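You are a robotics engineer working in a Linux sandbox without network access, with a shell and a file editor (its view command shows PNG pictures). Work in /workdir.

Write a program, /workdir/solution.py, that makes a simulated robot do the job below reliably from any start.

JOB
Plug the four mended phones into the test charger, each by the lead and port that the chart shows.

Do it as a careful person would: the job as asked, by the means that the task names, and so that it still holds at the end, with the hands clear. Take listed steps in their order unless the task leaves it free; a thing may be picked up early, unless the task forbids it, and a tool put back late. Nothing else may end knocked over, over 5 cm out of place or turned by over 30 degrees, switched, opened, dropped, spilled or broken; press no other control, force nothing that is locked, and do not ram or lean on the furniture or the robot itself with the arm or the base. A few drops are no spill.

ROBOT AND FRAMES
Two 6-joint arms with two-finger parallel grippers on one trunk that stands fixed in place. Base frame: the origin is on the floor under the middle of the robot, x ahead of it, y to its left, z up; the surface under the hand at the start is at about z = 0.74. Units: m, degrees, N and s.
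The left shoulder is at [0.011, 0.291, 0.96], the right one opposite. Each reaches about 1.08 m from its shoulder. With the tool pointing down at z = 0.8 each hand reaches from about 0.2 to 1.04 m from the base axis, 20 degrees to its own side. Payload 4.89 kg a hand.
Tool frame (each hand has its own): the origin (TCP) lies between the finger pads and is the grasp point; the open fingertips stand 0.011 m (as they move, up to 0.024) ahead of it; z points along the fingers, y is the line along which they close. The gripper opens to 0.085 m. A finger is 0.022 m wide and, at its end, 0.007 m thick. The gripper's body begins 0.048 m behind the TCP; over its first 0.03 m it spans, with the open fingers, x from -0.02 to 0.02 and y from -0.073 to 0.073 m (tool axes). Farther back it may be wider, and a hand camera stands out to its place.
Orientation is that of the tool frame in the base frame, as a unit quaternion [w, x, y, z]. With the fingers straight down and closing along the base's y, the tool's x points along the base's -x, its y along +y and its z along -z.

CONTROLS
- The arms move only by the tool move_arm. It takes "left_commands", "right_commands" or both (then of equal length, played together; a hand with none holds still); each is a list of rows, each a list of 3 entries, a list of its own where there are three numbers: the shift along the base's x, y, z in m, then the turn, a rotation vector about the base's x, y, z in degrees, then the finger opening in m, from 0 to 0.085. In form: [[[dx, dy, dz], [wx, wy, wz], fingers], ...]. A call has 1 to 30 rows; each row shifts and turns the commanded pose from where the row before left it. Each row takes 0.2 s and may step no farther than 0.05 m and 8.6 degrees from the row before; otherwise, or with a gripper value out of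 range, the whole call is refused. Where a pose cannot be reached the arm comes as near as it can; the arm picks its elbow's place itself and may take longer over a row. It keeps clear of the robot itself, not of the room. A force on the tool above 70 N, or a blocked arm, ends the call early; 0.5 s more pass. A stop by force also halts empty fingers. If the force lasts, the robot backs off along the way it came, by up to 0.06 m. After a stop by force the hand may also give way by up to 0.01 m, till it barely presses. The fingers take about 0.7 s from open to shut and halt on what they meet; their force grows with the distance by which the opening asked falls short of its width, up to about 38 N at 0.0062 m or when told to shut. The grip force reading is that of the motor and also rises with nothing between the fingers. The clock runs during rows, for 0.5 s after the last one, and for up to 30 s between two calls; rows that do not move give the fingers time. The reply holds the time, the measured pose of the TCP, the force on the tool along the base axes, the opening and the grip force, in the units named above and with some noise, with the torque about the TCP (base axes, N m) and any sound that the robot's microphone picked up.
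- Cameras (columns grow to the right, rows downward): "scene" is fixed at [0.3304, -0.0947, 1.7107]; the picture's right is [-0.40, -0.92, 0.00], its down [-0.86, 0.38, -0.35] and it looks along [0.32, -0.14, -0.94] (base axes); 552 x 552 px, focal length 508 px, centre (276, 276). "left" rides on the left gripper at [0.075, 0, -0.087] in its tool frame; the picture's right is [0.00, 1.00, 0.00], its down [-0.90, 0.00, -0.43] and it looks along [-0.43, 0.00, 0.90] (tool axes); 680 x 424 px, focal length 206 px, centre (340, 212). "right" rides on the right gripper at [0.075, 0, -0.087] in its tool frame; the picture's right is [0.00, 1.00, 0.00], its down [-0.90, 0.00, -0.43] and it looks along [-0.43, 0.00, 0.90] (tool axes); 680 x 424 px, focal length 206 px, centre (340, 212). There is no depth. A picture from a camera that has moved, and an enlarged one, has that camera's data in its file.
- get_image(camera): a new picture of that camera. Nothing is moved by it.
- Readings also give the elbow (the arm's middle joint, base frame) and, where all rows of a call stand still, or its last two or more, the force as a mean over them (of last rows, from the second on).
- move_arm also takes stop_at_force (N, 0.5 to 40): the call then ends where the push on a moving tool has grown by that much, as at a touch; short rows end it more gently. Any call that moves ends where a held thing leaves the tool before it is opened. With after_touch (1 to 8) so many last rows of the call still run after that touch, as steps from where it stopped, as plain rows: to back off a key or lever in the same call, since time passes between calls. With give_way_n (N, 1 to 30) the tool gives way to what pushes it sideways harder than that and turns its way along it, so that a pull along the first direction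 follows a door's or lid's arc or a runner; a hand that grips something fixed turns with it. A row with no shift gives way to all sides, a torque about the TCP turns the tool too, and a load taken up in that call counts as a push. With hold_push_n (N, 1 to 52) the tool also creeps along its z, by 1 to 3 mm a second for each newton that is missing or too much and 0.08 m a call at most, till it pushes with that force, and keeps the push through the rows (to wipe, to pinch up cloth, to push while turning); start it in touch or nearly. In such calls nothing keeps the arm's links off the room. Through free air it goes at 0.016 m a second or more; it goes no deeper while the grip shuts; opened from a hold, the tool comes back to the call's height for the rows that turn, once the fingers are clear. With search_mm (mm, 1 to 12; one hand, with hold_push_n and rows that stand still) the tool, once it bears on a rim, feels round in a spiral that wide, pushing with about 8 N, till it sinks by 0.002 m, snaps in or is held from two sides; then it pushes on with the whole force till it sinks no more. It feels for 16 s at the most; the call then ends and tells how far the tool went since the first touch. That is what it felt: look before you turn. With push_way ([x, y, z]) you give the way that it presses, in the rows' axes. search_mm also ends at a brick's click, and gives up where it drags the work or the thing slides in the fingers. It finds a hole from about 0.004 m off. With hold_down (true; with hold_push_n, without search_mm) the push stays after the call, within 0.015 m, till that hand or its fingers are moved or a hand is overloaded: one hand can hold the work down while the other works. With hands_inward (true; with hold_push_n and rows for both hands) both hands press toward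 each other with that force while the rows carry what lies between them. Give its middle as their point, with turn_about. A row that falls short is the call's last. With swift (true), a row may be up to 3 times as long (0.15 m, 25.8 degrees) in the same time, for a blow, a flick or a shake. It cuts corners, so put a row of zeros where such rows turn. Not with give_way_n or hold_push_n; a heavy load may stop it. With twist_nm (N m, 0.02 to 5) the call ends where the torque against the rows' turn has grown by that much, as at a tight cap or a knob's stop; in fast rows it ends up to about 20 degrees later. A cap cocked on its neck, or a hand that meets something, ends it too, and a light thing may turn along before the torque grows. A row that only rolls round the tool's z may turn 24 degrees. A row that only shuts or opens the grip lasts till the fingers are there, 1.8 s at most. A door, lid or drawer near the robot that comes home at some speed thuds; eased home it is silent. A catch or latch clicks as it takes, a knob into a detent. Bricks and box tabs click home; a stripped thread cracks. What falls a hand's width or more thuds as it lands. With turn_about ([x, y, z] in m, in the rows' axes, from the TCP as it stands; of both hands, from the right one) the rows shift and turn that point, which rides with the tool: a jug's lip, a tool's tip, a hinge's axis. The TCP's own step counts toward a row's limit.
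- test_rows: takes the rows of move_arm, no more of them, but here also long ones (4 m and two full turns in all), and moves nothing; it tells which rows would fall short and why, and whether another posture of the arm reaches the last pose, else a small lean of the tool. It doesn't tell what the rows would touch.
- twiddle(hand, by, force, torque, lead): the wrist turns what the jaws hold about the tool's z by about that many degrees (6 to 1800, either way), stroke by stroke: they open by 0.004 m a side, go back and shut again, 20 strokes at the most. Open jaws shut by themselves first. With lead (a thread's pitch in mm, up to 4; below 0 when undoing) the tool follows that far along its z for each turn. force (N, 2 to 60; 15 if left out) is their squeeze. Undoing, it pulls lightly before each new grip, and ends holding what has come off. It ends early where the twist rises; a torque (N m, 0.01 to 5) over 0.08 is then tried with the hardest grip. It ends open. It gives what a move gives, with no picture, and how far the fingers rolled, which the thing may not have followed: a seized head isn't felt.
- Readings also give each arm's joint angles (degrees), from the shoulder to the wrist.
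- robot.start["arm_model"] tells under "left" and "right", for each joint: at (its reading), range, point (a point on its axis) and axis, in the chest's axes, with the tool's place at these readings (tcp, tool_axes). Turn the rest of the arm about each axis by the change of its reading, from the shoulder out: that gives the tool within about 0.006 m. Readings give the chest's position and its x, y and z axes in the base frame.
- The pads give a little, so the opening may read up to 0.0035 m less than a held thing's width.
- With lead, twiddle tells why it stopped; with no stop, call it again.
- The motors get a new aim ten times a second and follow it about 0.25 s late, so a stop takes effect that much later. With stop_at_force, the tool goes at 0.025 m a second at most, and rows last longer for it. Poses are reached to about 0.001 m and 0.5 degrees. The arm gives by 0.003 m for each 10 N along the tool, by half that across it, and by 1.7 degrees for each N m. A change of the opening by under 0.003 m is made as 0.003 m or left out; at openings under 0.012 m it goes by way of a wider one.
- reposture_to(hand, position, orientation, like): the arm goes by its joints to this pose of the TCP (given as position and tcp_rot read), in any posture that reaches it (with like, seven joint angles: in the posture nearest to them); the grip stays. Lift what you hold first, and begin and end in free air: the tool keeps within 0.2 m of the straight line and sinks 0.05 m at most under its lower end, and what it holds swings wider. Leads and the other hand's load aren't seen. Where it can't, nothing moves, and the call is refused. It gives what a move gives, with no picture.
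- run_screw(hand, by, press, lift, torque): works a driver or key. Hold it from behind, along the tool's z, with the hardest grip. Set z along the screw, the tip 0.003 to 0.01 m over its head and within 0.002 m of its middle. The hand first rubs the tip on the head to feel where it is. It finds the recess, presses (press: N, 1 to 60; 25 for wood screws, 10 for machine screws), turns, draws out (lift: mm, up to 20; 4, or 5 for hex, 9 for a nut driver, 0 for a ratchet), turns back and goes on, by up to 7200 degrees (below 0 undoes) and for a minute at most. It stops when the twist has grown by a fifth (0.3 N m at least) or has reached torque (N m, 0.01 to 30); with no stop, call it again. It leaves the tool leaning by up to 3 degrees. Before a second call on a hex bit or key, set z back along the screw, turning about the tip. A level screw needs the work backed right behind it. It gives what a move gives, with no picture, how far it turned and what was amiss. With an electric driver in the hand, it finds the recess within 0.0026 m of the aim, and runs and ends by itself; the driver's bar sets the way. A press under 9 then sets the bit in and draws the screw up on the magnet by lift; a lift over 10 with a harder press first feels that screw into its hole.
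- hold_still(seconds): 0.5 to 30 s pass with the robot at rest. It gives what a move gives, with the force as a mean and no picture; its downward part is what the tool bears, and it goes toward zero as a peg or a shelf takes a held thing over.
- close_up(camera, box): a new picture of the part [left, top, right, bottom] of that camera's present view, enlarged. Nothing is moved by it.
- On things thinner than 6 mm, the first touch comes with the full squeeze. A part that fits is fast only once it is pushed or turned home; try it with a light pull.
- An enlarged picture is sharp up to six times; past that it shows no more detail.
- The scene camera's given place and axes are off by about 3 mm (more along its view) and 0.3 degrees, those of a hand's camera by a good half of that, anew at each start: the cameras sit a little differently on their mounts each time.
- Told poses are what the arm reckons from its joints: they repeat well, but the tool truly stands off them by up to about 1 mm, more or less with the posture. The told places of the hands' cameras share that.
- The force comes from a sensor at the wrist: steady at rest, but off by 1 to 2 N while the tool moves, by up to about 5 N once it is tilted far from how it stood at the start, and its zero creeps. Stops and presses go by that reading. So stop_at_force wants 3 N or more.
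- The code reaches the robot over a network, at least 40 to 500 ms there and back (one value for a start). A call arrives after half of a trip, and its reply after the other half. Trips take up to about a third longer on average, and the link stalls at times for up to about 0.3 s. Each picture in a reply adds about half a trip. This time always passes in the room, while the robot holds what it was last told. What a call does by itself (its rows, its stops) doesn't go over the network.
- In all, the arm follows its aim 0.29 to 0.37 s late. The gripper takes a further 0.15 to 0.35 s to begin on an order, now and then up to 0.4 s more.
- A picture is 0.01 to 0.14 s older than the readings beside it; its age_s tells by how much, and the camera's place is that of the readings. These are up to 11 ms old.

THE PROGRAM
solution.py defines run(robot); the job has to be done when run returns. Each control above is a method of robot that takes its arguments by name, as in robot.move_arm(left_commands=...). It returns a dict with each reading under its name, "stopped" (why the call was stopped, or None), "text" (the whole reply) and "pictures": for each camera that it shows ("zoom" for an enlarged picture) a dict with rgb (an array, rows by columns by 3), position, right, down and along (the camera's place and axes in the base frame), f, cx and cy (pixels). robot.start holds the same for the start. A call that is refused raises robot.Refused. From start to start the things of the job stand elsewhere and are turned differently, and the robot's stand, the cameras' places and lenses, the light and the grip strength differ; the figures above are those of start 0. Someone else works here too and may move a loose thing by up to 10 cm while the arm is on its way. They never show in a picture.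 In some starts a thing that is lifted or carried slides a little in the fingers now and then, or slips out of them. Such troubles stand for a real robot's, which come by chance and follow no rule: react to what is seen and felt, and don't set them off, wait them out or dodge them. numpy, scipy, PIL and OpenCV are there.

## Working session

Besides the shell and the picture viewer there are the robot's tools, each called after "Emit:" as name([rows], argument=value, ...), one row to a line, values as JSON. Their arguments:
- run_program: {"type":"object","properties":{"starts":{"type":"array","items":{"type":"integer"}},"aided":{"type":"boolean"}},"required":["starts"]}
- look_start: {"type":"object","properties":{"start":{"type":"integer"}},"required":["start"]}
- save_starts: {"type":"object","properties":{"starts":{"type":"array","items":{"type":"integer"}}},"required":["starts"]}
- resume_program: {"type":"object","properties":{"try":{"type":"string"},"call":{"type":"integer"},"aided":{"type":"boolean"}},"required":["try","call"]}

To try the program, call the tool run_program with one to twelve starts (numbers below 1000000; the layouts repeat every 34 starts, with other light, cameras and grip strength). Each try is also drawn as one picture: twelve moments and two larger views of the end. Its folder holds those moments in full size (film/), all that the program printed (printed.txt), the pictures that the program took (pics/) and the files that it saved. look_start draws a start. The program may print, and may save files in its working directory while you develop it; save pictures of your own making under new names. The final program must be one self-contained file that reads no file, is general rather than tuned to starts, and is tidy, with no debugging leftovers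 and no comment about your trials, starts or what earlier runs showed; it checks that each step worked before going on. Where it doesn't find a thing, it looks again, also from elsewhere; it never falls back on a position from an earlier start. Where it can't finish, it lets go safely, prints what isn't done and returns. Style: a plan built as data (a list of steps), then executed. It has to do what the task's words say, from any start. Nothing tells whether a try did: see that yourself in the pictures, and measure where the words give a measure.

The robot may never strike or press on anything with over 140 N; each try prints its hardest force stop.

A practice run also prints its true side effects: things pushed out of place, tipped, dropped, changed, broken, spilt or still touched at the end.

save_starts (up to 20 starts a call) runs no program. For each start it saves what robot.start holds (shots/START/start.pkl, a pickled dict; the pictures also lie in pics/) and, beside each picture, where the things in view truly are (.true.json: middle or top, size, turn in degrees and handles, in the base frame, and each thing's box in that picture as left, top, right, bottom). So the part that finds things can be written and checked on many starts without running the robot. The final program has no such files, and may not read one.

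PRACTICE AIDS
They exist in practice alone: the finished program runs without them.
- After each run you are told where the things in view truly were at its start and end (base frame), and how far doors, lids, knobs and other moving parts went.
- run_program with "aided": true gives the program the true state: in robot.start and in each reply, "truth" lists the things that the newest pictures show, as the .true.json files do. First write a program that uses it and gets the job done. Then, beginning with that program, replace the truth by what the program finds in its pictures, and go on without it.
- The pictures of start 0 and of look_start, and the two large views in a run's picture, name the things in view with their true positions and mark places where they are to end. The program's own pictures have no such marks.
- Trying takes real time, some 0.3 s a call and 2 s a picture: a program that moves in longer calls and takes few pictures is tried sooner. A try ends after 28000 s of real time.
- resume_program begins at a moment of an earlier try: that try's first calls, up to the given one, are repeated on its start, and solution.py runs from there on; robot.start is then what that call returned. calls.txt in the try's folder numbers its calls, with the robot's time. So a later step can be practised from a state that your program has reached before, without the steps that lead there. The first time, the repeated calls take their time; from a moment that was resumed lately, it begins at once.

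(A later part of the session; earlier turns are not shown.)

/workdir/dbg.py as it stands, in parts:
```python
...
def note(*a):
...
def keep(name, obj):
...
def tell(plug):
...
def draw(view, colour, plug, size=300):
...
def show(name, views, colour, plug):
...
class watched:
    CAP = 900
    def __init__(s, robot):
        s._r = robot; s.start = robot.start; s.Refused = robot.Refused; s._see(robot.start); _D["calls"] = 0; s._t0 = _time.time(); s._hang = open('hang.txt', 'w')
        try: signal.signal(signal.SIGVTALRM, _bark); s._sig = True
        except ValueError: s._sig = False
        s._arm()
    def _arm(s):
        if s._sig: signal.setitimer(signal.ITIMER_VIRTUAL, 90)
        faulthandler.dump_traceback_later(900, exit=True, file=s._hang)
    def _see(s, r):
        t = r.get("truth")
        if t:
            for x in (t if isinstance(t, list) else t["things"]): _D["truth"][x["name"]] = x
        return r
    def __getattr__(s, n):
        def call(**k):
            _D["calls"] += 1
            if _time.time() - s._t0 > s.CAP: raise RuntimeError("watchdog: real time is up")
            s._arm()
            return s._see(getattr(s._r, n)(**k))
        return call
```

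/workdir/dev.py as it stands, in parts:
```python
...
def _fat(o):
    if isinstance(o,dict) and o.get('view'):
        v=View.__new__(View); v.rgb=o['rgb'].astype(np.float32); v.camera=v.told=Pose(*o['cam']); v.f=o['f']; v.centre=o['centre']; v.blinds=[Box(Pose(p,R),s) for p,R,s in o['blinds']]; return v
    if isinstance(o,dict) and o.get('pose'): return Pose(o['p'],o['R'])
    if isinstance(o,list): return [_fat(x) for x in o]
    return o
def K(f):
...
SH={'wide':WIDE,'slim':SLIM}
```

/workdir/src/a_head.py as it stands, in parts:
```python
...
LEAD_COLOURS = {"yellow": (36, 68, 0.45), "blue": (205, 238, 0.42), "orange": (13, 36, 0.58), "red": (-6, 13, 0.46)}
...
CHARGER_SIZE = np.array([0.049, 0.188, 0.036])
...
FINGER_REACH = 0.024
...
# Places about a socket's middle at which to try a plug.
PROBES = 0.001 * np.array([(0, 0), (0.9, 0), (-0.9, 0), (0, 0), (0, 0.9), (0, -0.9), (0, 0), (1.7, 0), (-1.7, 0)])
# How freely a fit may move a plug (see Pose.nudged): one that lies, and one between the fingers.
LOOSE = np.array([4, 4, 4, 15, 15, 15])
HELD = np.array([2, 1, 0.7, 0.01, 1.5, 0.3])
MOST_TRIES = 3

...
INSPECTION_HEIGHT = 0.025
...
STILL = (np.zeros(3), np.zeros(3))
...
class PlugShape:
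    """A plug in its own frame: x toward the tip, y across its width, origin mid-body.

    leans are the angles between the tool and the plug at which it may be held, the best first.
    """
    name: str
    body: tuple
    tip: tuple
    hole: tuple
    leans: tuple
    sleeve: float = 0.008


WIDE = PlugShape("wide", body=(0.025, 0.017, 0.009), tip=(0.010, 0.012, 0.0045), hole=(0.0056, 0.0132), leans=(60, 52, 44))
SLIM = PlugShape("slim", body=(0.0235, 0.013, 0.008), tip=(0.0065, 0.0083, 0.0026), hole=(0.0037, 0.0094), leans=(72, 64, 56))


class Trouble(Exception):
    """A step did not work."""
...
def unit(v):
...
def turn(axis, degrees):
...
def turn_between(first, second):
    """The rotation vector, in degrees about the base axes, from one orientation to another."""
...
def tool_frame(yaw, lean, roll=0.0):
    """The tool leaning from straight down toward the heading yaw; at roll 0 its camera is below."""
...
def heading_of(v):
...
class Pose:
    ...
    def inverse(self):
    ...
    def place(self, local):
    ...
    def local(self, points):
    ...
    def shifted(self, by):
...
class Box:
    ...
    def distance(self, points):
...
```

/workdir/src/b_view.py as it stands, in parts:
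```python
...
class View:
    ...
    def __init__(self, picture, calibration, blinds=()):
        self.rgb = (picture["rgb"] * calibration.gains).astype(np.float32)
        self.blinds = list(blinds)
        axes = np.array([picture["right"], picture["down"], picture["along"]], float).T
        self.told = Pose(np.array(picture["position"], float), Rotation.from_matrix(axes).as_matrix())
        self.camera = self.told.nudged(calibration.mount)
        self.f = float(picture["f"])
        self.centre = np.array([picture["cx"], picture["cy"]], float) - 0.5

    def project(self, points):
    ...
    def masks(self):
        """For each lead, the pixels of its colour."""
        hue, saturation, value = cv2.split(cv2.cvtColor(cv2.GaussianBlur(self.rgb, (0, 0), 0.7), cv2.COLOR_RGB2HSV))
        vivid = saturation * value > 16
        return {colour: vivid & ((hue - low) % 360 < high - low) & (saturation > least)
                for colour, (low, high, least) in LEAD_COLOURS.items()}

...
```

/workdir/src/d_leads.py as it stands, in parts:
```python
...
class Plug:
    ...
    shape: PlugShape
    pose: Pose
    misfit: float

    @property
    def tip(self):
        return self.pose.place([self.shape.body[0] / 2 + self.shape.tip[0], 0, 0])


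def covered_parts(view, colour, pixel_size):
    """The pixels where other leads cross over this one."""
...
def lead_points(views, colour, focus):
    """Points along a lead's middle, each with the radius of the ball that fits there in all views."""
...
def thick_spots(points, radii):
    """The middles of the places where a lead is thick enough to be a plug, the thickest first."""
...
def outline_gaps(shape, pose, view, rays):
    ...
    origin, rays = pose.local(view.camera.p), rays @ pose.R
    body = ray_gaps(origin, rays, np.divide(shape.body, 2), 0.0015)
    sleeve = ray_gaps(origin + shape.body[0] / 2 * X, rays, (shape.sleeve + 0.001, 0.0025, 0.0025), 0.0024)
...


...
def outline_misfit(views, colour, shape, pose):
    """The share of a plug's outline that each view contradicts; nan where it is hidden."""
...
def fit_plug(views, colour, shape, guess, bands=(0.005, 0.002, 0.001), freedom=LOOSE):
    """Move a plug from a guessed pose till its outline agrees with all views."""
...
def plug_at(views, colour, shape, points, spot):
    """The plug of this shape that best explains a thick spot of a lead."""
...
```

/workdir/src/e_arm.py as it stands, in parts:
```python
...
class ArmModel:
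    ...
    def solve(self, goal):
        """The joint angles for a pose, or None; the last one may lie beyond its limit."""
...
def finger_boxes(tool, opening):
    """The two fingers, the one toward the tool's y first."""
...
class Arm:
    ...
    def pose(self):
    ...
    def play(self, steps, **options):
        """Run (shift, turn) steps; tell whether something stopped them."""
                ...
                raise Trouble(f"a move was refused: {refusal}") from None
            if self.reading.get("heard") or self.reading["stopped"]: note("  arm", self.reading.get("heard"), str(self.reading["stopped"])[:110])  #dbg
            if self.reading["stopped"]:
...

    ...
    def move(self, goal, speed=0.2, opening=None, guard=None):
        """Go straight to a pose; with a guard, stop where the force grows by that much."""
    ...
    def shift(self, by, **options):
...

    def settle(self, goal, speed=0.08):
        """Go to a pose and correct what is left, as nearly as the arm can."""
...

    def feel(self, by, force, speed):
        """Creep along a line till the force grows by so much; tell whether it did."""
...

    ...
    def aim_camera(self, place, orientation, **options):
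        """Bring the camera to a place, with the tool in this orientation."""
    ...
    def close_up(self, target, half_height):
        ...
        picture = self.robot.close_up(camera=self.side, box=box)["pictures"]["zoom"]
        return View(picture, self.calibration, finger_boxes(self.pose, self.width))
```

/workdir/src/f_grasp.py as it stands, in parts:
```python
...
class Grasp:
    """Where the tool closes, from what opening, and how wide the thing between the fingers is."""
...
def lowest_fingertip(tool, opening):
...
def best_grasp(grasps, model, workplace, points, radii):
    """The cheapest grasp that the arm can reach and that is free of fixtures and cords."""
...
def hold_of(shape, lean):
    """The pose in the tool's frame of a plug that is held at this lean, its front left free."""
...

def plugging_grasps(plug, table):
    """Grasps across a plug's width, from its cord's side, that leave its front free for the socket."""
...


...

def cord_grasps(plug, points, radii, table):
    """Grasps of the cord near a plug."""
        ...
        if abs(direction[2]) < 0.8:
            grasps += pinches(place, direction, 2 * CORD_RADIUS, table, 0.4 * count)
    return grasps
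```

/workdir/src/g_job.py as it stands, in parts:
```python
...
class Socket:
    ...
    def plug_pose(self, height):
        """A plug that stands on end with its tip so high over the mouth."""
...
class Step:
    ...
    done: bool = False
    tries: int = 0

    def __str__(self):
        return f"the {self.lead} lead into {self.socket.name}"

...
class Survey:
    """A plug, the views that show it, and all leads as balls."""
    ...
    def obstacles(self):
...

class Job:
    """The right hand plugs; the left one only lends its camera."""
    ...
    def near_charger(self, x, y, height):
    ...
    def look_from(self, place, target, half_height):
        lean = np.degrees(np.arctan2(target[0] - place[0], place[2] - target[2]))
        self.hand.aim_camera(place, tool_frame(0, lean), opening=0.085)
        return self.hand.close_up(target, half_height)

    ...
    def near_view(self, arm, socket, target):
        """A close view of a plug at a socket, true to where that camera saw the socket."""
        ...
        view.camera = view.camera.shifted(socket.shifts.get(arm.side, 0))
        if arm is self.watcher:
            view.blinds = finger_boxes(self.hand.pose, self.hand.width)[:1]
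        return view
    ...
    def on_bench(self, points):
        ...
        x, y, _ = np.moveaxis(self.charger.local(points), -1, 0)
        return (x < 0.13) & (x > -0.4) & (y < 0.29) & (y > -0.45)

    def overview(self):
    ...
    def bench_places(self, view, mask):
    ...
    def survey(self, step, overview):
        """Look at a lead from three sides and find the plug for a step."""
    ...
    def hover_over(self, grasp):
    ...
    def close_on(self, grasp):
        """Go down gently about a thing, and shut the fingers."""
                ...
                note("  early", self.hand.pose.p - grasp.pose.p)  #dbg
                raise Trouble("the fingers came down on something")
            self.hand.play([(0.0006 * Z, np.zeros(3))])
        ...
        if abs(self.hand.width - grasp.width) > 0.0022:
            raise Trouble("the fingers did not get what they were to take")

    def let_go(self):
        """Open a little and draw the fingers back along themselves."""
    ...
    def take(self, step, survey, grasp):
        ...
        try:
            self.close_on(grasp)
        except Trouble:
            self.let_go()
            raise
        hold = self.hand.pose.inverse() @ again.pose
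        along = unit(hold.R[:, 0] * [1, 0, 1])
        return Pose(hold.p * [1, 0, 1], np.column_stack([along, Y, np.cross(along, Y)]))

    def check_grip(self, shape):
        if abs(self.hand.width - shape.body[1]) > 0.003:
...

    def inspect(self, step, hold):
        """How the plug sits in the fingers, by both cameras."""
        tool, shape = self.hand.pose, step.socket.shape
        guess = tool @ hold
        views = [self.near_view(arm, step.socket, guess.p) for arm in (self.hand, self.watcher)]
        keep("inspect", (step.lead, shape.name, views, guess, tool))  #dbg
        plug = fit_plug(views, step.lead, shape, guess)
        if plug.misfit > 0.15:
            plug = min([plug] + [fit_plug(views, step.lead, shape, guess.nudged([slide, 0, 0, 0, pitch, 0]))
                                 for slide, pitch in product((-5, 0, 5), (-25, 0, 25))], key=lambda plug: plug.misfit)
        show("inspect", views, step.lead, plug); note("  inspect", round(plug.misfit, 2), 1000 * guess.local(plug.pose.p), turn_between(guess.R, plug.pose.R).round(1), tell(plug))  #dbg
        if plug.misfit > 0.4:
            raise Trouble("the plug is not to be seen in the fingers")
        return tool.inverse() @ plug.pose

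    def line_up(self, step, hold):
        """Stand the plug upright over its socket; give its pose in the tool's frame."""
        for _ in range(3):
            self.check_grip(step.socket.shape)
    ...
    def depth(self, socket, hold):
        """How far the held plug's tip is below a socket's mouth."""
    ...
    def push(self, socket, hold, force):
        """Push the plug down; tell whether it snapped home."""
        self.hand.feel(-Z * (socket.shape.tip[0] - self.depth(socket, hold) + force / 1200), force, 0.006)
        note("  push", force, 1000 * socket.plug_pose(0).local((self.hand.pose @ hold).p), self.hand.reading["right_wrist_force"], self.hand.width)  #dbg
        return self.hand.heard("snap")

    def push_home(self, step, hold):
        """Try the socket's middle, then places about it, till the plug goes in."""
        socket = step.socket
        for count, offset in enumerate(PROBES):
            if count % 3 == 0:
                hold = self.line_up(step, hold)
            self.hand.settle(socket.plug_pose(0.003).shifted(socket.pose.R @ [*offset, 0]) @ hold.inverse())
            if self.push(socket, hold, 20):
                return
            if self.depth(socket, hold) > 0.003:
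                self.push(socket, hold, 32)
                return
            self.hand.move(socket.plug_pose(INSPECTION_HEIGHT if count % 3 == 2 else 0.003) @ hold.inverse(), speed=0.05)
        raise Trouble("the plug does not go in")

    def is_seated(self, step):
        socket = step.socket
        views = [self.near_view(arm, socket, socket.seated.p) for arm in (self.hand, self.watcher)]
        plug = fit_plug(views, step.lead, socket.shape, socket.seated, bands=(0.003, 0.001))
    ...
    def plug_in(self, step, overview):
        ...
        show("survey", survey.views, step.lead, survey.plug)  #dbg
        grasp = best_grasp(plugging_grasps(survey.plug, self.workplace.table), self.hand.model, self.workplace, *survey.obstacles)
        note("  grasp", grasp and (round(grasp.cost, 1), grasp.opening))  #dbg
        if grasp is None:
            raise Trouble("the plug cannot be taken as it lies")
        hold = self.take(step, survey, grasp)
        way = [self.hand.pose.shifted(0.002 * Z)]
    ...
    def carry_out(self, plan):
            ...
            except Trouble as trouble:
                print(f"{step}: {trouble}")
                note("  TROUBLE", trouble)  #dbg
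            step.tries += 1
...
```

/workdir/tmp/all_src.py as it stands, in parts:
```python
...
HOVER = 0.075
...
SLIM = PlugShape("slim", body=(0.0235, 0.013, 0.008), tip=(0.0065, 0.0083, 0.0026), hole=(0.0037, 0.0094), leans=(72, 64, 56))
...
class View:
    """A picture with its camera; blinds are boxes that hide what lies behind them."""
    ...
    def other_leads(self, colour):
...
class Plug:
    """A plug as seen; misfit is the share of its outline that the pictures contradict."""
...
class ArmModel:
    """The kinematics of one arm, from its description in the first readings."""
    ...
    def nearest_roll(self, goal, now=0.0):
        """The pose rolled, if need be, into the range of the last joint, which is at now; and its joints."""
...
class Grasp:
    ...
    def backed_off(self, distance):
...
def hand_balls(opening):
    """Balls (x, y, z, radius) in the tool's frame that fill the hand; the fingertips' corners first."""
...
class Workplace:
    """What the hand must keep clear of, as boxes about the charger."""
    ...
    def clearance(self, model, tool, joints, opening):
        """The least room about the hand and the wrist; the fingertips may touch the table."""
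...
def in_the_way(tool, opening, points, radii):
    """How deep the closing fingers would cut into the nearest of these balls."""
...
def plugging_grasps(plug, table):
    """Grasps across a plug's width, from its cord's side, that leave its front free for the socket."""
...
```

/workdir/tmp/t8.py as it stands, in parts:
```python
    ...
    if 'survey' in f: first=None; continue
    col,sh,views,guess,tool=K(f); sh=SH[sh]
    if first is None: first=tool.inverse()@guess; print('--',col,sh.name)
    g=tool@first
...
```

View /workdir/tmp/g.png

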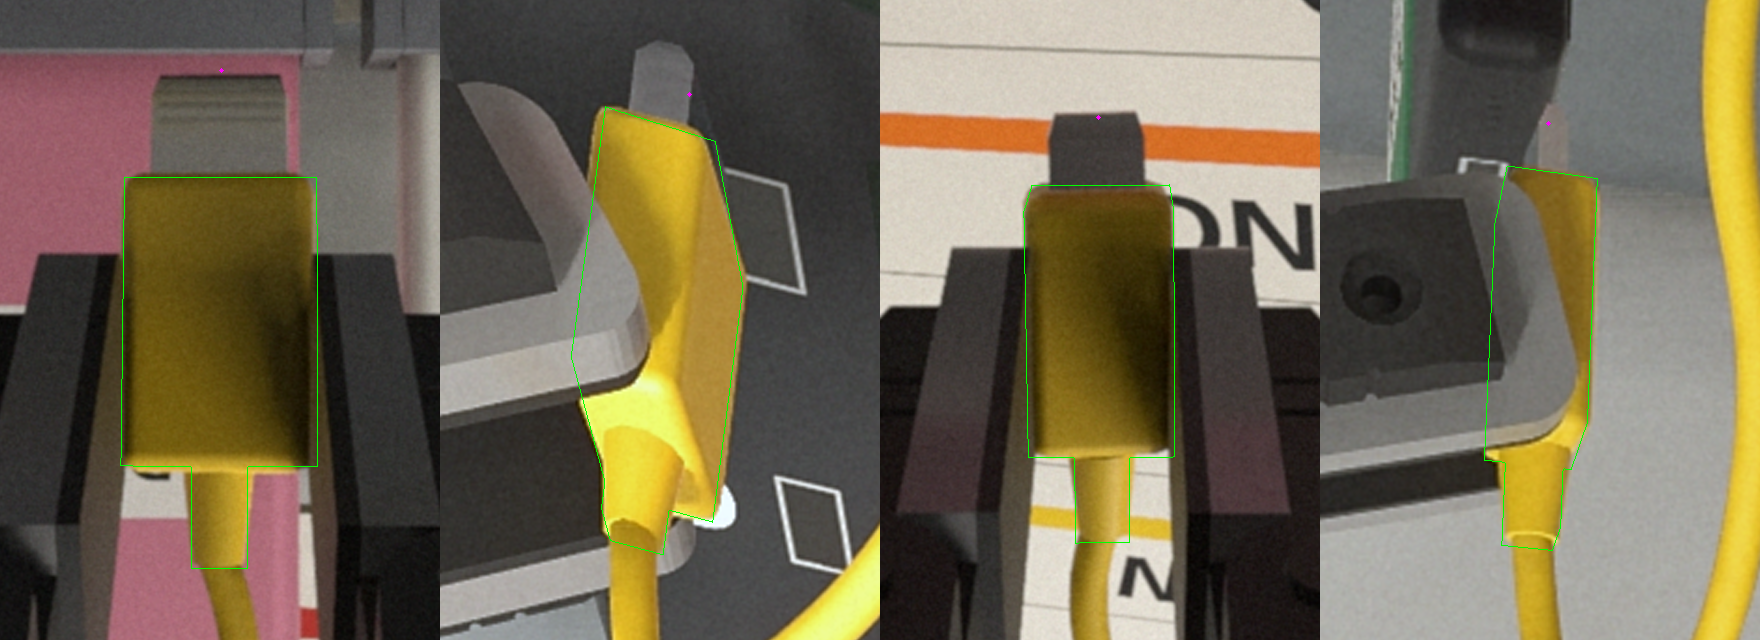

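```bash
cd /workdir && python3 - <<'EOF'
s=open('src/a_head.py').read()
s=s.replace("body=(0.0235, 0.013, 0.008), tip=(0.0065,","body=(0.023, 0.013, 0.008), tip=(0.007,")
s=s.replace("body=(0.025, 0.017, 0.009), tip=(0.010,","body=(0.025, 0.017, 0.009), tip=(0.0095,")
open('src/a_head.py','w').write(s)
EOF
timeout 500 python3 tmp/t8.py 013_start0 013_start1 | awk '/slim/{p=1} /wide/{p=0} p'; cat > tmp/t10.py <<'EOF'
exec(open('/workdir/dev.py').read())
st=pickle.load(open('shots/0/start.pkl','rb')); m=ArmModel(st,'right')
ch=Pose(np.array([.7254,-.1644,.7759]),np.eye(3)); W=Workplace(ch,ch.place([[.077,y,.11] for y in (.123,.041,-.041,-.123)]))
pl=Plug(WIDE,Pose(np.array([.739,.0643,.7444]),turn(Z,3)),0)
for g in sorted(plugging_grasps(pl,.74),key=lambda g:g.cost)[:8]:
    P,j=m.nearest_roll(g.pose); b=hand_balls(g.opening); mid=P.place(b[:,:3])
    print(round(g.cost,1),g.opening,[round(1000*np.min(x.distance(mid)-b[:,3]),1) for x in W.fixtures+W.surroundings],round(1000*W.clearance(m,P,j,g.opening),1))
import collections
ys=[]
for n in range(34):
    for cam in ('scene','left','right'):
        t=json.load(open(f'shots/{n}/pics/000_{cam}.true.json')); t=t if isinstance(t,list) else t['things']
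        if cam=='scene': T={}
        for x in t: T.setdefault(x['name'],[]).append(x)
    ref=[k for k in T if 'phone' in k]
    if not ref: continue
    p=np.array(T[ref[0]][0]['centre']); c=p-[.077,{'white':.123,'pink':.041,'black':-.041,'green':-.123}[ref[0].split()[0]],0]
    print(n,' '.join(f"{k.split()[0][0]}{k.split()[1][0]}({1000*(T[k][0]['centre'][0]-c[0]):.0f},{1000*(T[k][0]['centre'][1]-c[1]):.0f},{T[k][0]['yaw']+90:.0f})" for k in ('wide red plug','slim red plug','wide orange plug') if k in T),end=' | ')
EOF
python3 tmp/t10.py
```

```text
-- yellow slim
k012 both [ 0.1 -0.4  0.2] pitch -0.3 [0.08 0.19] | right [-0.3 -0.4  1.1] 0.5  [-0.7  0.7 -0.7]
-- orange slim
k038 both [ 0.2 -0.1 -1.2] pitch -0.2 [0.07 0.28] | right [-0.  -0.1  1.1] 0.2  [-1.2 -0.  -1.1]
k040 both [ 0.2 -0.6 -1.6] pitch -0.2 [0.07 0.33] | right [-0.3 -0.6  1.1] 0.3  [-0.8  0.1 -0.1]
k042 both [ 0.5 -0.5 -1.2] pitch -1.4 [0.08 0.66] | right [ 0.  -0.5  1.1] 0.4  [-1.1  0.1 -0.8]
k044 both [ 0.4 -0.8 -0.1] pitch -0.2 [0.06 0.22] | right [ 0.1 -0.7  1.1] 0.2  [ 0.1 -0.2 -0.7]
k046 both [ 0.3 -0.4 -1.5] pitch -0.0 [0.07 0.44] | right [-0.1 -0.4  1.1] 0.4  [-0.8  0.1 -0.1]
k048 both [ 0.5 -0.7 -0.8] pitch -2.7 [0.08 0.48] | right [ 0.  -0.7  1. ] 0.1  [-0.3  0.4 -0.6]
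k050 both [ 0.6 -0.  -1.8] pitch -0.4 [0.07 0.42] | right [ 0.  -0.   0.8] -0.1  [-1.4  0.6 -0.6]
-- orange slim
k057 both [-0.3  0.5 -2.9] pitch 11.3 [0.1  0.55] | right [-0.7  0.3  1.7] 1.1  [-1.9  0.5 -0.1]
k059 both [-0.2 -0.3 -2.7] pitch 12.0 [0.12 0.42] | right [-0.8 -0.1  2.4] 1.1  [-1.5  0.4 -0.6]
k061 both [-0.1 -0.2 -2.4] pitch 11.3 [0.12 0.41] | right [-1.   0.   2.6] 1.4  [-1.4  0.3 -1.2]
k063 both [-0.7 -0.7 -1.5] pitch 7.2 [0.11 0.32] | right [-1.3 -0.5  2.4] 1.4  [-1.6 -0.5 -1. ]
-- yellow slim
k010 both [-0.1  0.1  1.6] pitch 1.2 [0.09 0.25] | right [0.  0.1 0.9] -0.3  [-0.2  0.1  0.4]
k012 both [0.3 0.4 1.2] pitch -0.1 [0.09 0.23] | right [0.2 0.4 1.1] 0.2  [ 0.1  0.5 -0.3]
-- orange slim
k056 both [1.1 1.3 0.5] pitch 2.4 [0.09 0.32] | right [0.1 1.3 1.5] 1.1  [ 0.3  0.1 -0.3]
k058 both [1.1 0.8 0.2] pitch 2.1 [0.08 0.29] | right [0.2 0.8 1.6] 1.6  [ 0.6  0.  -0.3]
k060 both [0.8 0.9 0.4] pitch 2.1 [0.08 0.28] | right [-0.   0.9  1.6] 1.2  [ 0.1  0.2 -0.4]
0.2 0.029 [np.float64(71.4), np.float64(73.8), np.float64(39.0), np.float64(59.1), np.float64(67.1), np.float64(95.3), np.float64(4.5), np.float64(5.6), np.float64(591.5)] 4.5
1.2 0.024 [np.float64(73.5), np.float64(75.6), np.float64(41.1), np.float64(61.0), np.float64(67.1), np.float64(95.3), np.float64(6.8), np.float64(6.0), np.float64(594.0)] 6.0
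1.5 0.029 [np.float64(71.8), np.float64(74.5), np.float64(39.2), np.float64(59.1), np.float64(67.2), np.float64(95.3), np.float64(5.0), np.float64(6.2), np.float64(591.5)] 5.0
2.2 0.029 [np.float64(69.0), np.float64(71.4), np.float64(39.5), np.float64(59.1), np.float64(68.3), np.float64(112.8), np.float64(4.2), np.float64(2.0), np.float64(591.0)] 2.0
2.5 0.024 [np.float64(74.0), np.float64(76.2), np.float64(41.2), np.float64(61.0), np.float64(67.2), np.float64(95.3), np.float64(7.1), np.float64(6.8), np.float64(594.0)] 6.8
3.2 0.024 [np.float64(71.1), np.float64(73.3), np.float64(41.4), np.float64(61.0), np.float64(70.3), np.float64(112.9), np.float64(6.6), np.float64(2.4), np.float64(593.5)] 2.4
3.5 0.029 [np.float64(69.4), np.float64(72.0), np.float64(39.6), np.float64(59.1), np.float64(68.3), np.float64(112.8), np.float64(4.6), np.float64(2.9), np.float64(591.0)] 2.9
4.1 0.029 [np.float64(67.2), np.float64(68.9), np.float64(40.0), np.float64(59.1), np.float64(68.3), np.float64(112.8), np.float64(3.9), np.float64(-2.5), np.float64(590.6)] -2.5
0 wr(15,229,4) sr(18,179,4) wo(-142,-119,-20) | 3 wr(-158,182,0) sr(-158,132,0) wo(-167,-127,10) | 16 wr(-122,203,-14) sr(-134,154,-14) wo(-11,-189,-16) | 
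```

```bash
cd /workdir && python3 - <<'EOF'
s=open('src/a_head.py').read()
s=s.replace("    leans: tuple\n","    rounding: float\n    leans: tuple\n")
s=s.replace("hole=(0.0056, 0.0132), leans","hole=(0.0056, 0.0132),\n                 rounding=0.0012, leans").replace("hole=(0.0037, 0.0094), leans","hole=(0.0037, 0.0094),\n                 rounding=0.0024, leans")
open('src/a_head.py','w').write(s)
s=open('src/d_leads.py').read()
s=s.replace("np.divide(shape.body, 2), 0.0015)","np.divide(shape.body, 2), shape.rounding)")
open('src/d_leads.py','w').write(s)
s=open('src/b_view.py').read()
s=s.replace("        self.blinds = list(blinds)\n","        self.blinds = list(blinds)\n        self.strictness = 1.0\n")
s=s.replace("& (saturation > least)","& (saturation > self.strictness * least)")
open('src/b_view.py','w').write(s)
s=open('dev.py').read()
s=s.replace("v.f=o['f'];","v.f=o['f']; v.strictness=1.0;")
open('dev.py','w').write(s)
s=open('tmp/t8.py').read()
s=s.replace("sh=SH[sh]\n","sh=SH[sh]; views[1].strictness=0.6; views[0].strictness=float(os.environ.get('S',1))\n")
open('tmp/t8.py','w').write(s)
EOF
S=0.8 timeout 500 python3 tmp/t8.py 013_start0 013_start1; cat > tmp/t11.py <<'EOF'
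exec(open('/workdir/dev.py').read())
ch=Pose(np.array([.7254,-.1644,.7759]),np.eye(3))
col,sh,views,focus=K(sys.argv[1]); v=views[1]; im=np.ascontiguousarray(np.clip(v.rgb,0,255).astype(np.uint8)[:,:,::-1]); im=cv2.resize(im,None,fx=2,fy=2)
for c in LEAD_COLOURS:
    P,r=lead_points(views,c,focus)
    for p,x in zip(P,r): cv2.circle(im,tuple((2*v.project(p)+.5).astype(int).tolist()),1,(0,255,0) if p[2]<.75 else (255,0,255),-1)
cv2.imwrite('tmp/a.png',im)
EOF
python3 tmp/t11.py runs/013_start0/k069_survey.pkl
```

```text
-- yellow wide
k004 both [ 1.7 -0.2 -0.1] pitch -2.7 [0.05 0.12] | right [ 1.7 -0.3 -1. ] -0.5  [-0.4 -0.3 -0.7]
k006 both [ 1.7 -0.5  0.3] pitch -2.7 [0.05 0.15] | right [ 1.6 -0.7 -1.1] -0.8  [-0.3  0.  -0.8]
-- yellow slim
k012 both [ 0.1 -0.4  0.5] pitch -0.9 [0.08 0.23] | right [-0.1 -0.4 -0.1] 0.7  [-0.5  0.7 -0.6]
-- blue wide
k020 both [ 1.1  0.6 -0.9] pitch -1.7 [0.08 0.09] | right [ 1.4  0.6 -0.3] -0.2  [-0.7  0.4 -1.1]
-- orange wide
k032 both [ 1.2 -0.  -0.2] pitch -1.5 [0.05 0.28] | right [ 1.5  0.1 -0.9] -0.4  [-1.1  0.7 -1.3]
-- orange slim
k038 both [ 0.3 -0.1 -0.9] pitch -0.6 [0.05 0.27] | right [ 0.2 -0.1 -0.1] 0.4  [-1.   0.  -1.2]
k040 both [ 0.3 -0.5 -1.3] pitch -0.8 [0.05 0.34] | right [-0.1 -0.4 -0.1] 0.4  [-0.5  0.2 -0.2]
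k042 both [ 0.7 -0.4 -1.3] pitch -1.3 [0.06 0.59] | right [ 0.3 -0.4 -0.2] 0.4  [-1.3  0.2 -1. ]
k044 both [ 0.8 -0.7 -1.2] pitch -0.5 [0.06 0.16] | right [ 0.3 -0.6 -0.2] 0.0  [-0.5  0.8 -0.8]
k046 both [ 0.5 -0.3 -1.4] pitch -1.2 [0.05 0.42] | right [ 0.2 -0.3 -0.1] 0.3  [-0.7  0.2 -0.3]
k048 both [ 0.7 -0.6 -1.1] pitch -1.5 [0.07 0.48] | right [ 0.3 -0.6 -0.2] 0.4  [-0.7  0.5 -0.7]
k050 both [ 0.6 -0.  -1.6] pitch -1.4 [0.05 0.39] | right [ 0.2 -0.  -0.3] -0.0  [-1.2  0.6 -0.7]
-- orange slim
k057 both [-0.3  0.4 -1.8] pitch 8.7 [0.07 0.42] | right [-0.5  0.4  0.6] 1.6  [-0.8  0.5 -0.1]
k059 both [-0.2  0.2 -2. ] pitch 9.6 [0.06 0.35] | right [-0.4  0.1  0.6] 1.2  [-0.8  0.8 -0.5]
k061 both [-0.2  0.3 -2.1] pitch 10.0 [0.07 0.47] | right [-0.5  0.2  0.7] 1.5  [-1.1  0.7 -1.1]
k063 both [-0.6 -0.5 -1.3] pitch 6.1 [0.08 0.39] | right [-1.2 -0.4  1.4] 1.2  [-1.4 -0.4 -1.1]
-- yellow wide
k004 both [0.6 0.5 0.1] pitch -2.9 [0.04 0.1 ] | right [ 0.7  0.5 -0.9] -0.7  [-0.1 -0.  -0.5]
-- yellow slim
k010 both [-0.2  0.1  1.8] pitch 0.5 [0.09 0.29] | right [ 0.2  0.  -0.2] -0.0  [0.  0.1 0.4]
k012 both [0.4 0.3 1.5] pitch -0.4 [0.09 0.26] | right [ 0.4  0.3 -0.1] 0.6  [ 0.3  0.5 -0.3]
-- blue wide
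k018 both [ 0.1  0.7 -0.4] pitch -0.7 [0.07 0.1 ] | right [ 0.4  0.8 -0.4] -0.1  [-0.4  0.8 -0.1]
k020 both [ 0.5  0.  -0.4] pitch -1.3 [0.05 0.08] | right [ 0.6  0.3 -0.4] -0.4  [-1.2 -0.5 -0.7]
k022 both [ 0.2  0.5 -0.2] pitch -1.0 [0.07 0.09] | right [ 0.5  0.7 -0.3] -0.0  [-0.4  0.7 -0.3]
-- orange wide
k034 both [-0.2  0.5  0.8] pitch -7.0 [0.11 0.33] | right [-0.   0.5 -0.9] -0.5  [ 1.2  0.1 -0.5]
k036 both [-0.3  0.1  1.5] pitch -6.4 [0.11 0.43] | right [ 0.2  0.2 -1.2] -0.6  [ 1.5 -1.5 -0. ]
k038 both [-0.2  0.3  1.2] pitch -6.0 [0.1  0.37] | right [ 0.2  0.3 -1.2] -0.5  [ 1.4 -1.7 -0.5]
k040 both [-0.5  0.5  1.3] pitch -2.9 [0.09 0.39] | right [-0.2  0.6 -1.3] -0.5  [ 1.9 -0.8 -0.7]
k042 both [-0.2  0.3  0.2] pitch -4.9 [0.08 0.29] | right [-0.2  0.3 -1.2] -0.6  [ 1.4 -0.2 -0. ]
k044 both [-0.1  0.2  0.9] pitch -3.7 [0.09 0.43] | right [ 0.5  0.2 -1.3] -0.4  [ 1.8 -1.2 -0.3]
k046 both [-0.2  0.6 -0.5] pitch -1.7 [0.08 0.4 ] | right [ 0.1  0.7 -1.4] -0.3  [ 0.4 -0.6 -0.4]
k048 both [-0.1  0.5  1. ] pitch -5.0 [0.08 0.43] | right [ 0.1  0.5 -1.4] -0.5  [ 1.8 -0.3 -0.3]
k050 both [-0.2  0.7 -0.6] pitch -1.2 [0.07 0.46] | right [ 0.1  0.7 -1.5] -0.4  [ 0.9 -0.4 -0.4]
-- orange slim
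k056 both [0.4 1.2 0.8] pitch 1.3 [0.08 0.4 ] | right [ 0.4  1.2 -0.1] 0.5  [ 0.6 -0.1  0.3]
k058 both [0.6 0.7 0.7] pitch 0.8 [0.07 0.33] | right [ 0.6  0.7 -0.2] 0.8  [ 1.1 -0.1  0.3]
k060 both [0.3 0.8 0.8] pitch 1.3 [0.07 0.35] | right [ 0.3  0.7 -0.1] 0.5  [0.4 0.1 0.1]
```

View /workdir/tmp/a.png

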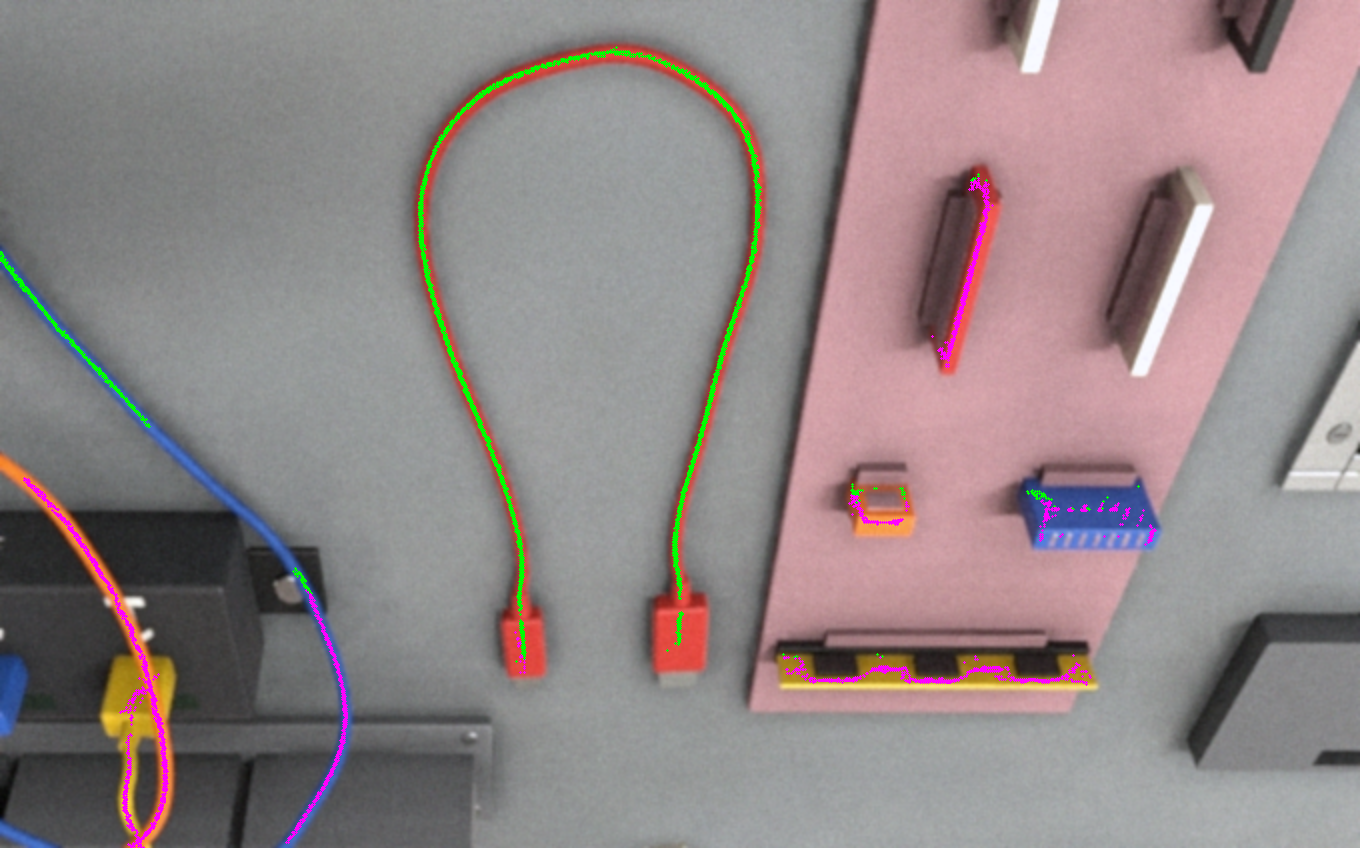

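```bash
cd /workdir && python3 - <<'EOF'
s=open('src/a_head.py').read()
s=s.replace("body=(0.025, 0.017, 0.009)","body=(0.0253, 0.017, 0.009)")
a=s.index("PROBES ="); b=s.index("# How freely")
s=s[:a]+'''PROBES = 0.001 * np.array([[(0, 0), (-0.9, 0), (0.9, 0), (-1.8, 0), (1.8, 0)],
                           [(0, 0), (0, 0.9), (0, -0.9), (-2.6, 0), (2.6, 0)]])
'''+s[b:]
s=s.replace("MOST_TRIES = 3","MOST_TRIES = 7")
open('src/a_head.py','w').write(s)

s=open('src/e_arm.py').read()
a=s.index("    def settle"); b=s.index("    def feel")
s=s[:a]+'''    def nudge(self, by):
        count = int(np.linalg.norm(by) / 0.01) + 1
        self.play([(np.asarray(by) / count, np.zeros(3))] * count + [STILL])

    def settle(self, goal):
        """Come down to a pose by steps, evening out the arm's small errors on the way."""
        self.move(goal.shifted(0.006 * Z), speed=0.08)
        for count in (2, 3, 4):
            self.nudge((goal.p - self.pose.p) * [1, 1, 0] / count - 0.002 * Z)

'''+s[b:]
s=s.replace('''        return View(picture, self.calibration, finger_boxes(self.pose, self.width))
''','''        return View(picture, self.calibration, finger_boxes(self.pose, self.width))

    def pose_in(self, view):
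        """The tool's pose at the moment of one of its camera's pictures."""
        return view.told @ self.camera.inverse()
''')
open('src/e_arm.py','w').write(s)

s=open('src/f_grasp.py').read()
a=s.index("def plugging_grasps"); b=s.index("def cord_grasps")
s=s[:a]+'''def level_frame(place, direction):
    """A frame with its x along a direction and its y level."""
    across = unit(np.cross(Z + 0.001 * X, direction))
    return Pose(place, np.column_stack([direction, across, np.cross(direction, across)]))


def plugging_grasps(plug, table):
    """Grasps across a plug's width, from its cord's side, that leave its front free for the socket."""
    width = plug.shape.body[1]
    level = level_frame(plug.pose.p, plug.pose.R[:, 0])
    _, across, up = plug.pose.R[:, 1] @ level.R
    roll = (np.degrees(np.arctan2(up, across)) + 90) % 180 - 90
    grasps = []
    for slant, lean, room, rise in product(range(-32, 33, 8), plug.shape.leans, (0.012, 0.006), (0, 0.0035)):
        frame = level @ Pose(np.zeros(3), turn(X, 180 + slant))
        tool = frame @ hold_of(plug.shape, lean).inverse()
        rise = max((table - lowest_fingertip(tool, width + room)) / max(-frame.R[2, 2], 0.1), rise)
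        if rise < 0.0055 and abs(roll - slant) < 26:
            cost = (plug.shape.leans[0] - lean) / 4 + ((roll - slant) / 14) ** 2 + 1500 * max(rise - 0.002, 0) + (room < 0.01)
            grasps.append(Grasp(tool.shifted(-rise * frame.R[:, 2]), width + room, width, cost))
    return grasps


def pinches(place, direction, width, table, cost):
    """Grasps from above of something long that lies along this direction."""
    grasps = []
    for way, lean, room in product((0, 180), (0, -20, 20), (0.014, 0.008)):
        heading = (heading_of(direction) + way + 180) % 360 - 180
        orientation = tool_frame(heading, lean)
        tool = Pose(place - orientation[:, 2] * (FINGER_REACH - 0.005), orientation)
        tool = tool.shifted(Z * max(table - lowest_fingertip(tool, width), 0))
        grasps.append(Grasp(tool, width + room, width, cost + abs(lean) / 10 + abs(heading) / 180 + (room < 0.01)))
    return grasps


'''+s[b:]
s=s.replace("table, 0.4 * count)","table, 5 + 0.4 * count)")
open('src/f_grasp.py','w').write(s)

s=open('src/d_leads.py').read()
s=s.replace('''    @property
    def tip(self):''','''    @property
    def on_edge(self):
        return abs(self.pose.R[2, 1]) > 0.6

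    @property
    def tip(self):''')
open('src/d_leads.py','w').write(s)

s=open('src/g_job.py').read()
a=s.index("    @property\n    def obstacles"); b=s.index("class Job")
s=s[:a]+'''    def obstacles(self, keep_off=0.004):
        """The balls of all leads but those of the plug itself, and of its cord within keep_off of it."""
        points, radii = self.own
        outer = Box(self.plug.pose.shifted(-0.008 * self.plug.pose.R[:, 0]), np.add(self.plug.shape.body, [0.016, 0, 0]))
        apart = outer.distance(points) > keep_off
        return np.vstack([points[apart], self.others[0]]), np.r_[radii[apart], self.others[1]]


'''+s[b:]
s=s.replace('''        lean = np.degrees(np.arctan2(target[0] - place[0], place[2] - target[2]))
        self.hand.aim_camera(place, tool_frame(0, lean), opening=0.085)
''','''        """Look at a point from a place, or from as near to it as the arm reaches."""
        for _ in range(6):
            orientation = tool_frame(0, np.degrees(np.arctan2(target[0] - place[0], place[2] - target[2])))
            joints = self.hand.model.solve(Pose(place - orientation @ self.hand.camera.p, orientation))
            if joints is not None and joints[2] > 20:
                break
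            place = place - [0.025, 0.005, 0]
        self.hand.aim_camera(place, orientation, opening=0.085)
''')
s=s.replace('''        if arm is self.watcher:
            view.blinds''','''        view.strictness = 0.6 if arm is self.watcher else 0.8
        if arm is self.watcher:
            view.blinds''')
s=s.replace("y < 0.29)","y < 0.262)")
s=s.replace('''    def check_grip(self''','''    def free_place(self, step, survey, overview):
        """A place on the bench with room about a plug; a slim one is to lie with its cord drawn out."""
        if step.socket is step.port:
            taken = np.vstack([self.bench_places(overview, overview.other_leads(step.lead)), survey.obstacles(0.02)[0]])
            places = [(Pose(self.near_charger(x, y, 0), self.charger.R), 0.03 * abs(y - self.charger.local(survey.plug.pose.p)[1]))
                      for x, y in product((-0.07, -0.1, -0.13), np.arange(-0.26, 0.19, 0.02))]
        else:
            taken = self.bench_places(overview, overview.other_leads(step.lead))
            foot = step.port.pose.shifted(-CHARGER_SIZE[2] * Z)
            places = [(foot @ Pose(np.zeros(3), turn(Z, 180 + side)) @ Pose(reach * X, np.eye(3)),
                       0.0003 * abs(side) + 0.1 * (0.21 - reach)) for side, reach in product(range(-40, 41, 5), (0.21, 0.185, 0.16))]
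        tree = cKDTree(np.vstack([taken, [9, 9, 9]])[:, :2])

        def cost(entry):
            place, extra = entry
            return extra - min(tree.query(place.place([[-0.012, 0, 0], [0.008, 0, 0]])[:, :2])[0].min(), 0.024)

        return min(places, key=cost)[0]

    def lay_out(self, step, survey, overview):
        """Move a plug that cannot be taken as it lies to a free place, and tip it over if it is on edge."""
        plug, table, model = survey.plug, self.workplace.table, self.hand.model
        width = plug.shape.body[2 if plug.on_edge else 1]
        grasp = best_grasp(pinches(plug.pose.p, plug.pose.R[:, 0], width, table, 0), model, self.workplace, *survey.obstacles())
        slant = step.slant if grasp and plug.on_edge else 0
        for cord_grasp in cord_grasps(plug, *survey.own, table) if grasp is None else ():
            near = np.linalg.norm(survey.own[0] - cord_grasp.pose.place([0, 0, FINGER_REACH]), axis=1) < 0.022
            near &= survey.own[1] < 0.0028
            rest = np.vstack([survey.own[0][~near], survey.others[0]]), np.r_[survey.own[1][~near], survey.others[1]]
            grasp = grasp or best_grasp([cord_grasp], model, self.workplace, *rest)
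        if grasp is None:
            raise Trouble("the lead cannot be taken as it lies")
        place = self.free_place(step, survey, overview)
        note("  lay_out", grasp.width, round(grasp.cost, 1), slant, step.port.pose.local(place.p))  #dbg
        self.hover_over(grasp)
        self.close_on(grasp)
        hold = self.hand.pose.inverse() @ Pose(plug.pose.p, turn(Z, heading_of(plug.pose.R[:, 0])))
        tool = place @ Pose(np.zeros(3), turn(X, slant)) @ hold.inverse()
        tool = tool.shifted(Z * (table + 0.001 - lowest_fingertip(tool, grasp.width + 0.01)))
        step.slant = -step.slant if slant else step.slant
        try:
            self.hand.shift(0.05 * Z, speed=0.08)
            self.hand.move(tool.shifted(0.04 * Z), speed=0.08)
            self.hand.move(tool.shifted(0.006 * Z), speed=0.08)
            self.hand.feel(-0.006 * Z, 4, 0.01)
        finally:
            self.let_go()

    def check_grip(self''')
s=s.replace('''    tries: int = 0

    def __str__''','''    tries: int = 0
    slant: float = 52

    def __str__''')
s=s.replace('''                raise Trouble("the fingers came down on something")''','''                self.hand.shift(-0.05 * grasp.pose.R[:, 2], speed=0.08)
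                raise Trouble("the fingers came down on something")''')
s=s.replace('''            raise Trouble("the fingers did not get''','''            self.let_go()
            raise Trouble("the fingers did not get''')
s=s.replace('''        try:
            self.close_on(grasp)
        except Trouble:
            self.let_go()
            raise
''','''        self.close_on(grasp)
''')
a=s.index("    def inspect"); b=s.index("    def line_up")
s=s[:a]+'''    def inspect(self, step, hold):
        """How the plug sits in the fingers, by both cameras; a small tilt is not believed."""
        shape = step.socket.shape
        views = [self.near_view(arm, step.socket, (self.hand.pose @ hold).p) for arm in (self.hand, self.watcher)]
        tool = self.hand.pose_in(views[0])
        guess = tool @ hold
        keep("inspect", (step.lead, shape.name, views, guess, tool))  #dbg
        plug = fit_plug(views, step.lead, shape, guess, freedom=HELD)
        note("  tilt", turn_between(guess.R, plug.pose.R).round(1))  #dbg
        if np.linalg.norm(turn_between(guess.R, plug.pose.R)) < 7.5:
            plug = fit_plug(views, step.lead, shape, guess, freedom=HELD * [1, 1, 1, 1, 0.05, 1])
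        misfits = outline_misfit(views, step.lead, shape, plug.pose)
        show("inspect", views, step.lead, plug); note("  inspect", misfits.round(2), (1000 * guess.local(plug.pose.p)).round(1), turn_between(guess.R, plug.pose.R).round(1), tell(plug).split("|")[-1])  #dbg
        if not misfits[0] < 0.3:
            raise Trouble("the plug is not to be seen in the fingers")
        return tool.inverse() @ plug.pose

'''+s[b:]
a=s.index("    def push_home"); b=s.index("    def is_seated")
s=s[:a]+'''    def push_home(self, step, hold):
        """Try the socket's middle, then places about it, till the plug goes in."""
        socket = step.socket
        for offsets in PROBES:
            hold = self.line_up(step, hold)
            self.hand.settle(socket.plug_pose(0.003) @ hold.inverse())
            for aside in np.diff(offsets, axis=0, prepend=0):
                if aside.any():
                    self.hand.nudge(socket.pose.R @ [*aside, 0])
                if self.push(socket, hold, 20):
                    return
                if self.depth(socket, hold) > 0.0014 and (self.push(socket, hold, 34) or self.depth(socket, hold) > 0.0045):
                    return
                self.hand.nudge(Z * (self.depth(socket, hold) + 0.003))
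            self.hand.move(socket.plug_pose(INSPECTION_HEIGHT) @ hold.inverse(), speed=0.05)
        raise Trouble("the plug does not go in")

'''+s[b:]
s=s.replace("*survey.obstacles)","*survey.obstacles())")
s=s.replace('''            raise Trouble("the plug cannot be taken as it lies")
''','''            return self.lay_out(step, survey, overview)
''')
s=s.replace('''                print(f"{step}: {trouble}")
''','''                print(f"{step}: {trouble}")  #dbg
''')
s=s.replace('''        note("  push", force, 1000 * socket.plug_pose(0).local((self.hand.pose @ hold).p), self.hand.reading["right_wrist_force"], self.hand.width)  #dbg''','''        note("  push", force, (1000 * socket.plug_pose(0).local((self.hand.pose @ hold).p)).round(1), self.hand.reading.get("heard"), self.hand.width)  #dbg''')
open('src/g_job.py','w').write(s)
s=open('src/e_arm.py').read()
s=s.replace('''if self.reading.get("heard") or self.reading["stopped"]: note''','''if self.reading.get("heard") not in (None, "snap") or "as much as was asked" not in (self.reading["stopped"] or "as much as was asked"): note''')
open('src/e_arm.py','w').write(s)
EOF
sed -i 's/CAP = 900/CAP = 1500/' dbg.py
cat > tmp/t12.py <<'EOF'
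exec(open('/workdir/dev.py').read())
st=pickle.load(open('shots/0/start.pkl','rb')); m=ArmModel(st,'right')
ch=Pose(np.array([.7254,-.1644,.7759]),np.eye(3)); W=Workplace(ch,ch.place([[.077,y,.11] for y in (.123,.041,-.041,-.123)]))
for f in sys.argv[1:]:
    col,sh,views,focus=K(f); B={c:lead_points(views,c,focus) for c in LEAD_COLOURS}; own=B.pop(col)
    p=min((plug_at(views,col,SH[sh],own[0],s) for s in thick_spots(*own)[:3]),key=lambda p:p.misfit)
    S=Survey(p,views,own,tuple(np.concatenate(x) for x in zip(*B.values())))
    g=best_grasp(plugging_grasps(p,.74),m,W,*S.obstacles()); print(f[-15:],tell(p),g and (round(g.cost,1),g.opening),len(cord_grasps(p,*own,.74)))
    if p.on_edge:
        g=best_grasp(pinches(p.pose.p,p.pose.R[:,0],.008,.74,0),m,W,*S.obstacles()); hold=g.pose.inverse()@Pose(p.pose.p,turn(Z,heading_of(p.pose.R[:,0])))
        for sl in (52,-52):
            t=Pose(np.array([.516,-.14,.74]),turn(Z,180)@turn(X,sl))@hold.inverse(); t=t.shifted(Z*(.741-lowest_fingertip(t,.018))); j=m.solve(t); print(j,W.clearance(m,t,j,.018))
EOF
python3 tmp/t12.py runs/013_start0/k0{69,65,15,23,52}_survey.pkl; timeout 200 python3 tmp/t6.py | grep -c unreach; python3 build.py
```

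```text
k069_survey.pkl wide p[0.7392 0.0644 0.7436] head 4 pitch -0 roll 3 | wide red plug err [-0.8  0.5 -0.4] None 168
k065_survey.pkl wide p[0.7394 0.0643 0.7436] head 4 pitch 0 roll 8 | wide red plug err [-0.6  0.3 -0.4] None 168
k015_survey.pkl wide p[ 0.6341 -0.1943  0.7441] head -14 pitch 1 roll 16 | wide blue plug err [-0.9 -0.6  0.1] (np.float64(2.1), 0.029) 168
k023_survey.pkl slim p[ 0.5859 -0.1258  0.7454] head -156 pitch -2 roll 87 | slim blue plug err [-0.4  0.5 -0.6] None 168
[ 35.1913  45.1053  91.1472  99.8129 130.0761  48.9038] 0.00806395921112135
[ -7.6271  34.1186 130.3298 154.8317  38.6379 -12.2363] 0.00806395921112135
k052_survey.pkl slim p[ 0.5695 -0.1836  0.7442] head 8 pitch 16 roll 4 | slim orange plug err [-2.2 -0.7 -2. ] (np.float64(4.7), 0.025) 0
0
1412 lines
```

```bash
cd /workdir && cat > tmp/t13.py <<'EOF'
exec(open('/workdir/dev.py').read())
col,sh,views,focus=K('runs/013_start0/k052_survey.pkl'); own=lead_points(views,col,focus)
print(thick_spots(*own)[:4])
ims=[]
for s in thick_spots(*own)[:3]:
    p=plug_at(views,col,SLIM,own[0],s); print(s,p.misfit,tell(p)); ims.append(np.hstack([draw(v,col,p,260) for v in views]))
cv2.imwrite('tmp/a.png',np.vstack(ims))
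st=pickle.load(open('shots/0/start.pkl','rb')); m=ArmModel(st,'right')
ch=Pose(np.array([.7254,-.1644,.7759]),np.eye(3)); W=Workplace(ch,ch.place([[.077,y,.11] for y in (.123,.041,-.041,-.123)]))
col,sh,views,focus=K('runs/013_start0/k069_survey.pkl'); B={c:lead_points(views,c,focus) for c in LEAD_COLOURS}
B={c:(P[P[:,1]<.0976],r[P[:,1]<.0976]) for c,(P,r) in B.items()}; own=B.pop(col)
p=min((plug_at(views,col,SH[sh],own[0],s) for s in thick_spots(*own)[:3]),key=lambda p:p.misfit)
S=Survey(p,views,own,tuple(np.concatenate(x) for x in zip(*B.values())))
for g in sorted(plugging_grasps(p,.74),key=lambda g:g.cost)[:4]:
    P,j=m.nearest_roll(g.pose); h=g.backed_off(HOVER); print(g.cost,in_the_way(g.pose,g.opening,*S.obstacles()),W.clearance(m,P,j,g.opening),m.solve(h),W.clearance(m,h,m.solve(h),g.opening))
EOF
python3 tmp/t13.py
```

```text
[array([ 0.7263, -0.187 ,  0.7877]), array([ 0.5732, -0.1833,  0.7445]), array([ 0.7254, -0.1873,  0.7994]), array([0.6856, 0.1098, 0.7562])]
[ 0.7263 -0.187   0.7877] 0.38801050356581857 slim p[ 0.726  -0.1853  0.7875] head 125 pitch -71 roll 11 | wide orange plug err [-0.8  1.5 -0.8]
[ 0.5732 -0.1833  0.7445] 0.049958457708448 slim p[ 0.5695 -0.1836  0.7442] head 8 pitch 16 roll 4 | slim orange plug err [-2.2 -0.7 -2. ]
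[ 0.7254 -0.1873  0.7994] 0.39847023799436226 slim p[ 0.726  -0.1892  0.7923] head -122 pitch -81 roll 9 | wide orange plug err [-1.  -2.1  4. ]
1.3252722612771164 0.005306833270627176 0.004677791521772263 [  31.6335   45.2912   86.8118  159.0353  103.2398 -155.7368] 0.03737767325335504
2.3071605042766508 0.0049795371896273945 0.004998716797907877 [  31.6334   45.2321   86.8032  158.9677  103.2397 -155.7369] 0.03796001621422812
2.3249419292885327 0.005306943381290008 0.0063061892962427805 [  31.6335   45.2912   86.8118  159.0353  103.2398 -155.7368] 0.03884466817548318
3.3071605042766508 0.0049795371896273945 0.006936884396883223 [  31.6334   45.2321   86.8032  158.9677  103.2397 -155.7369] 0.039405509957950516
```

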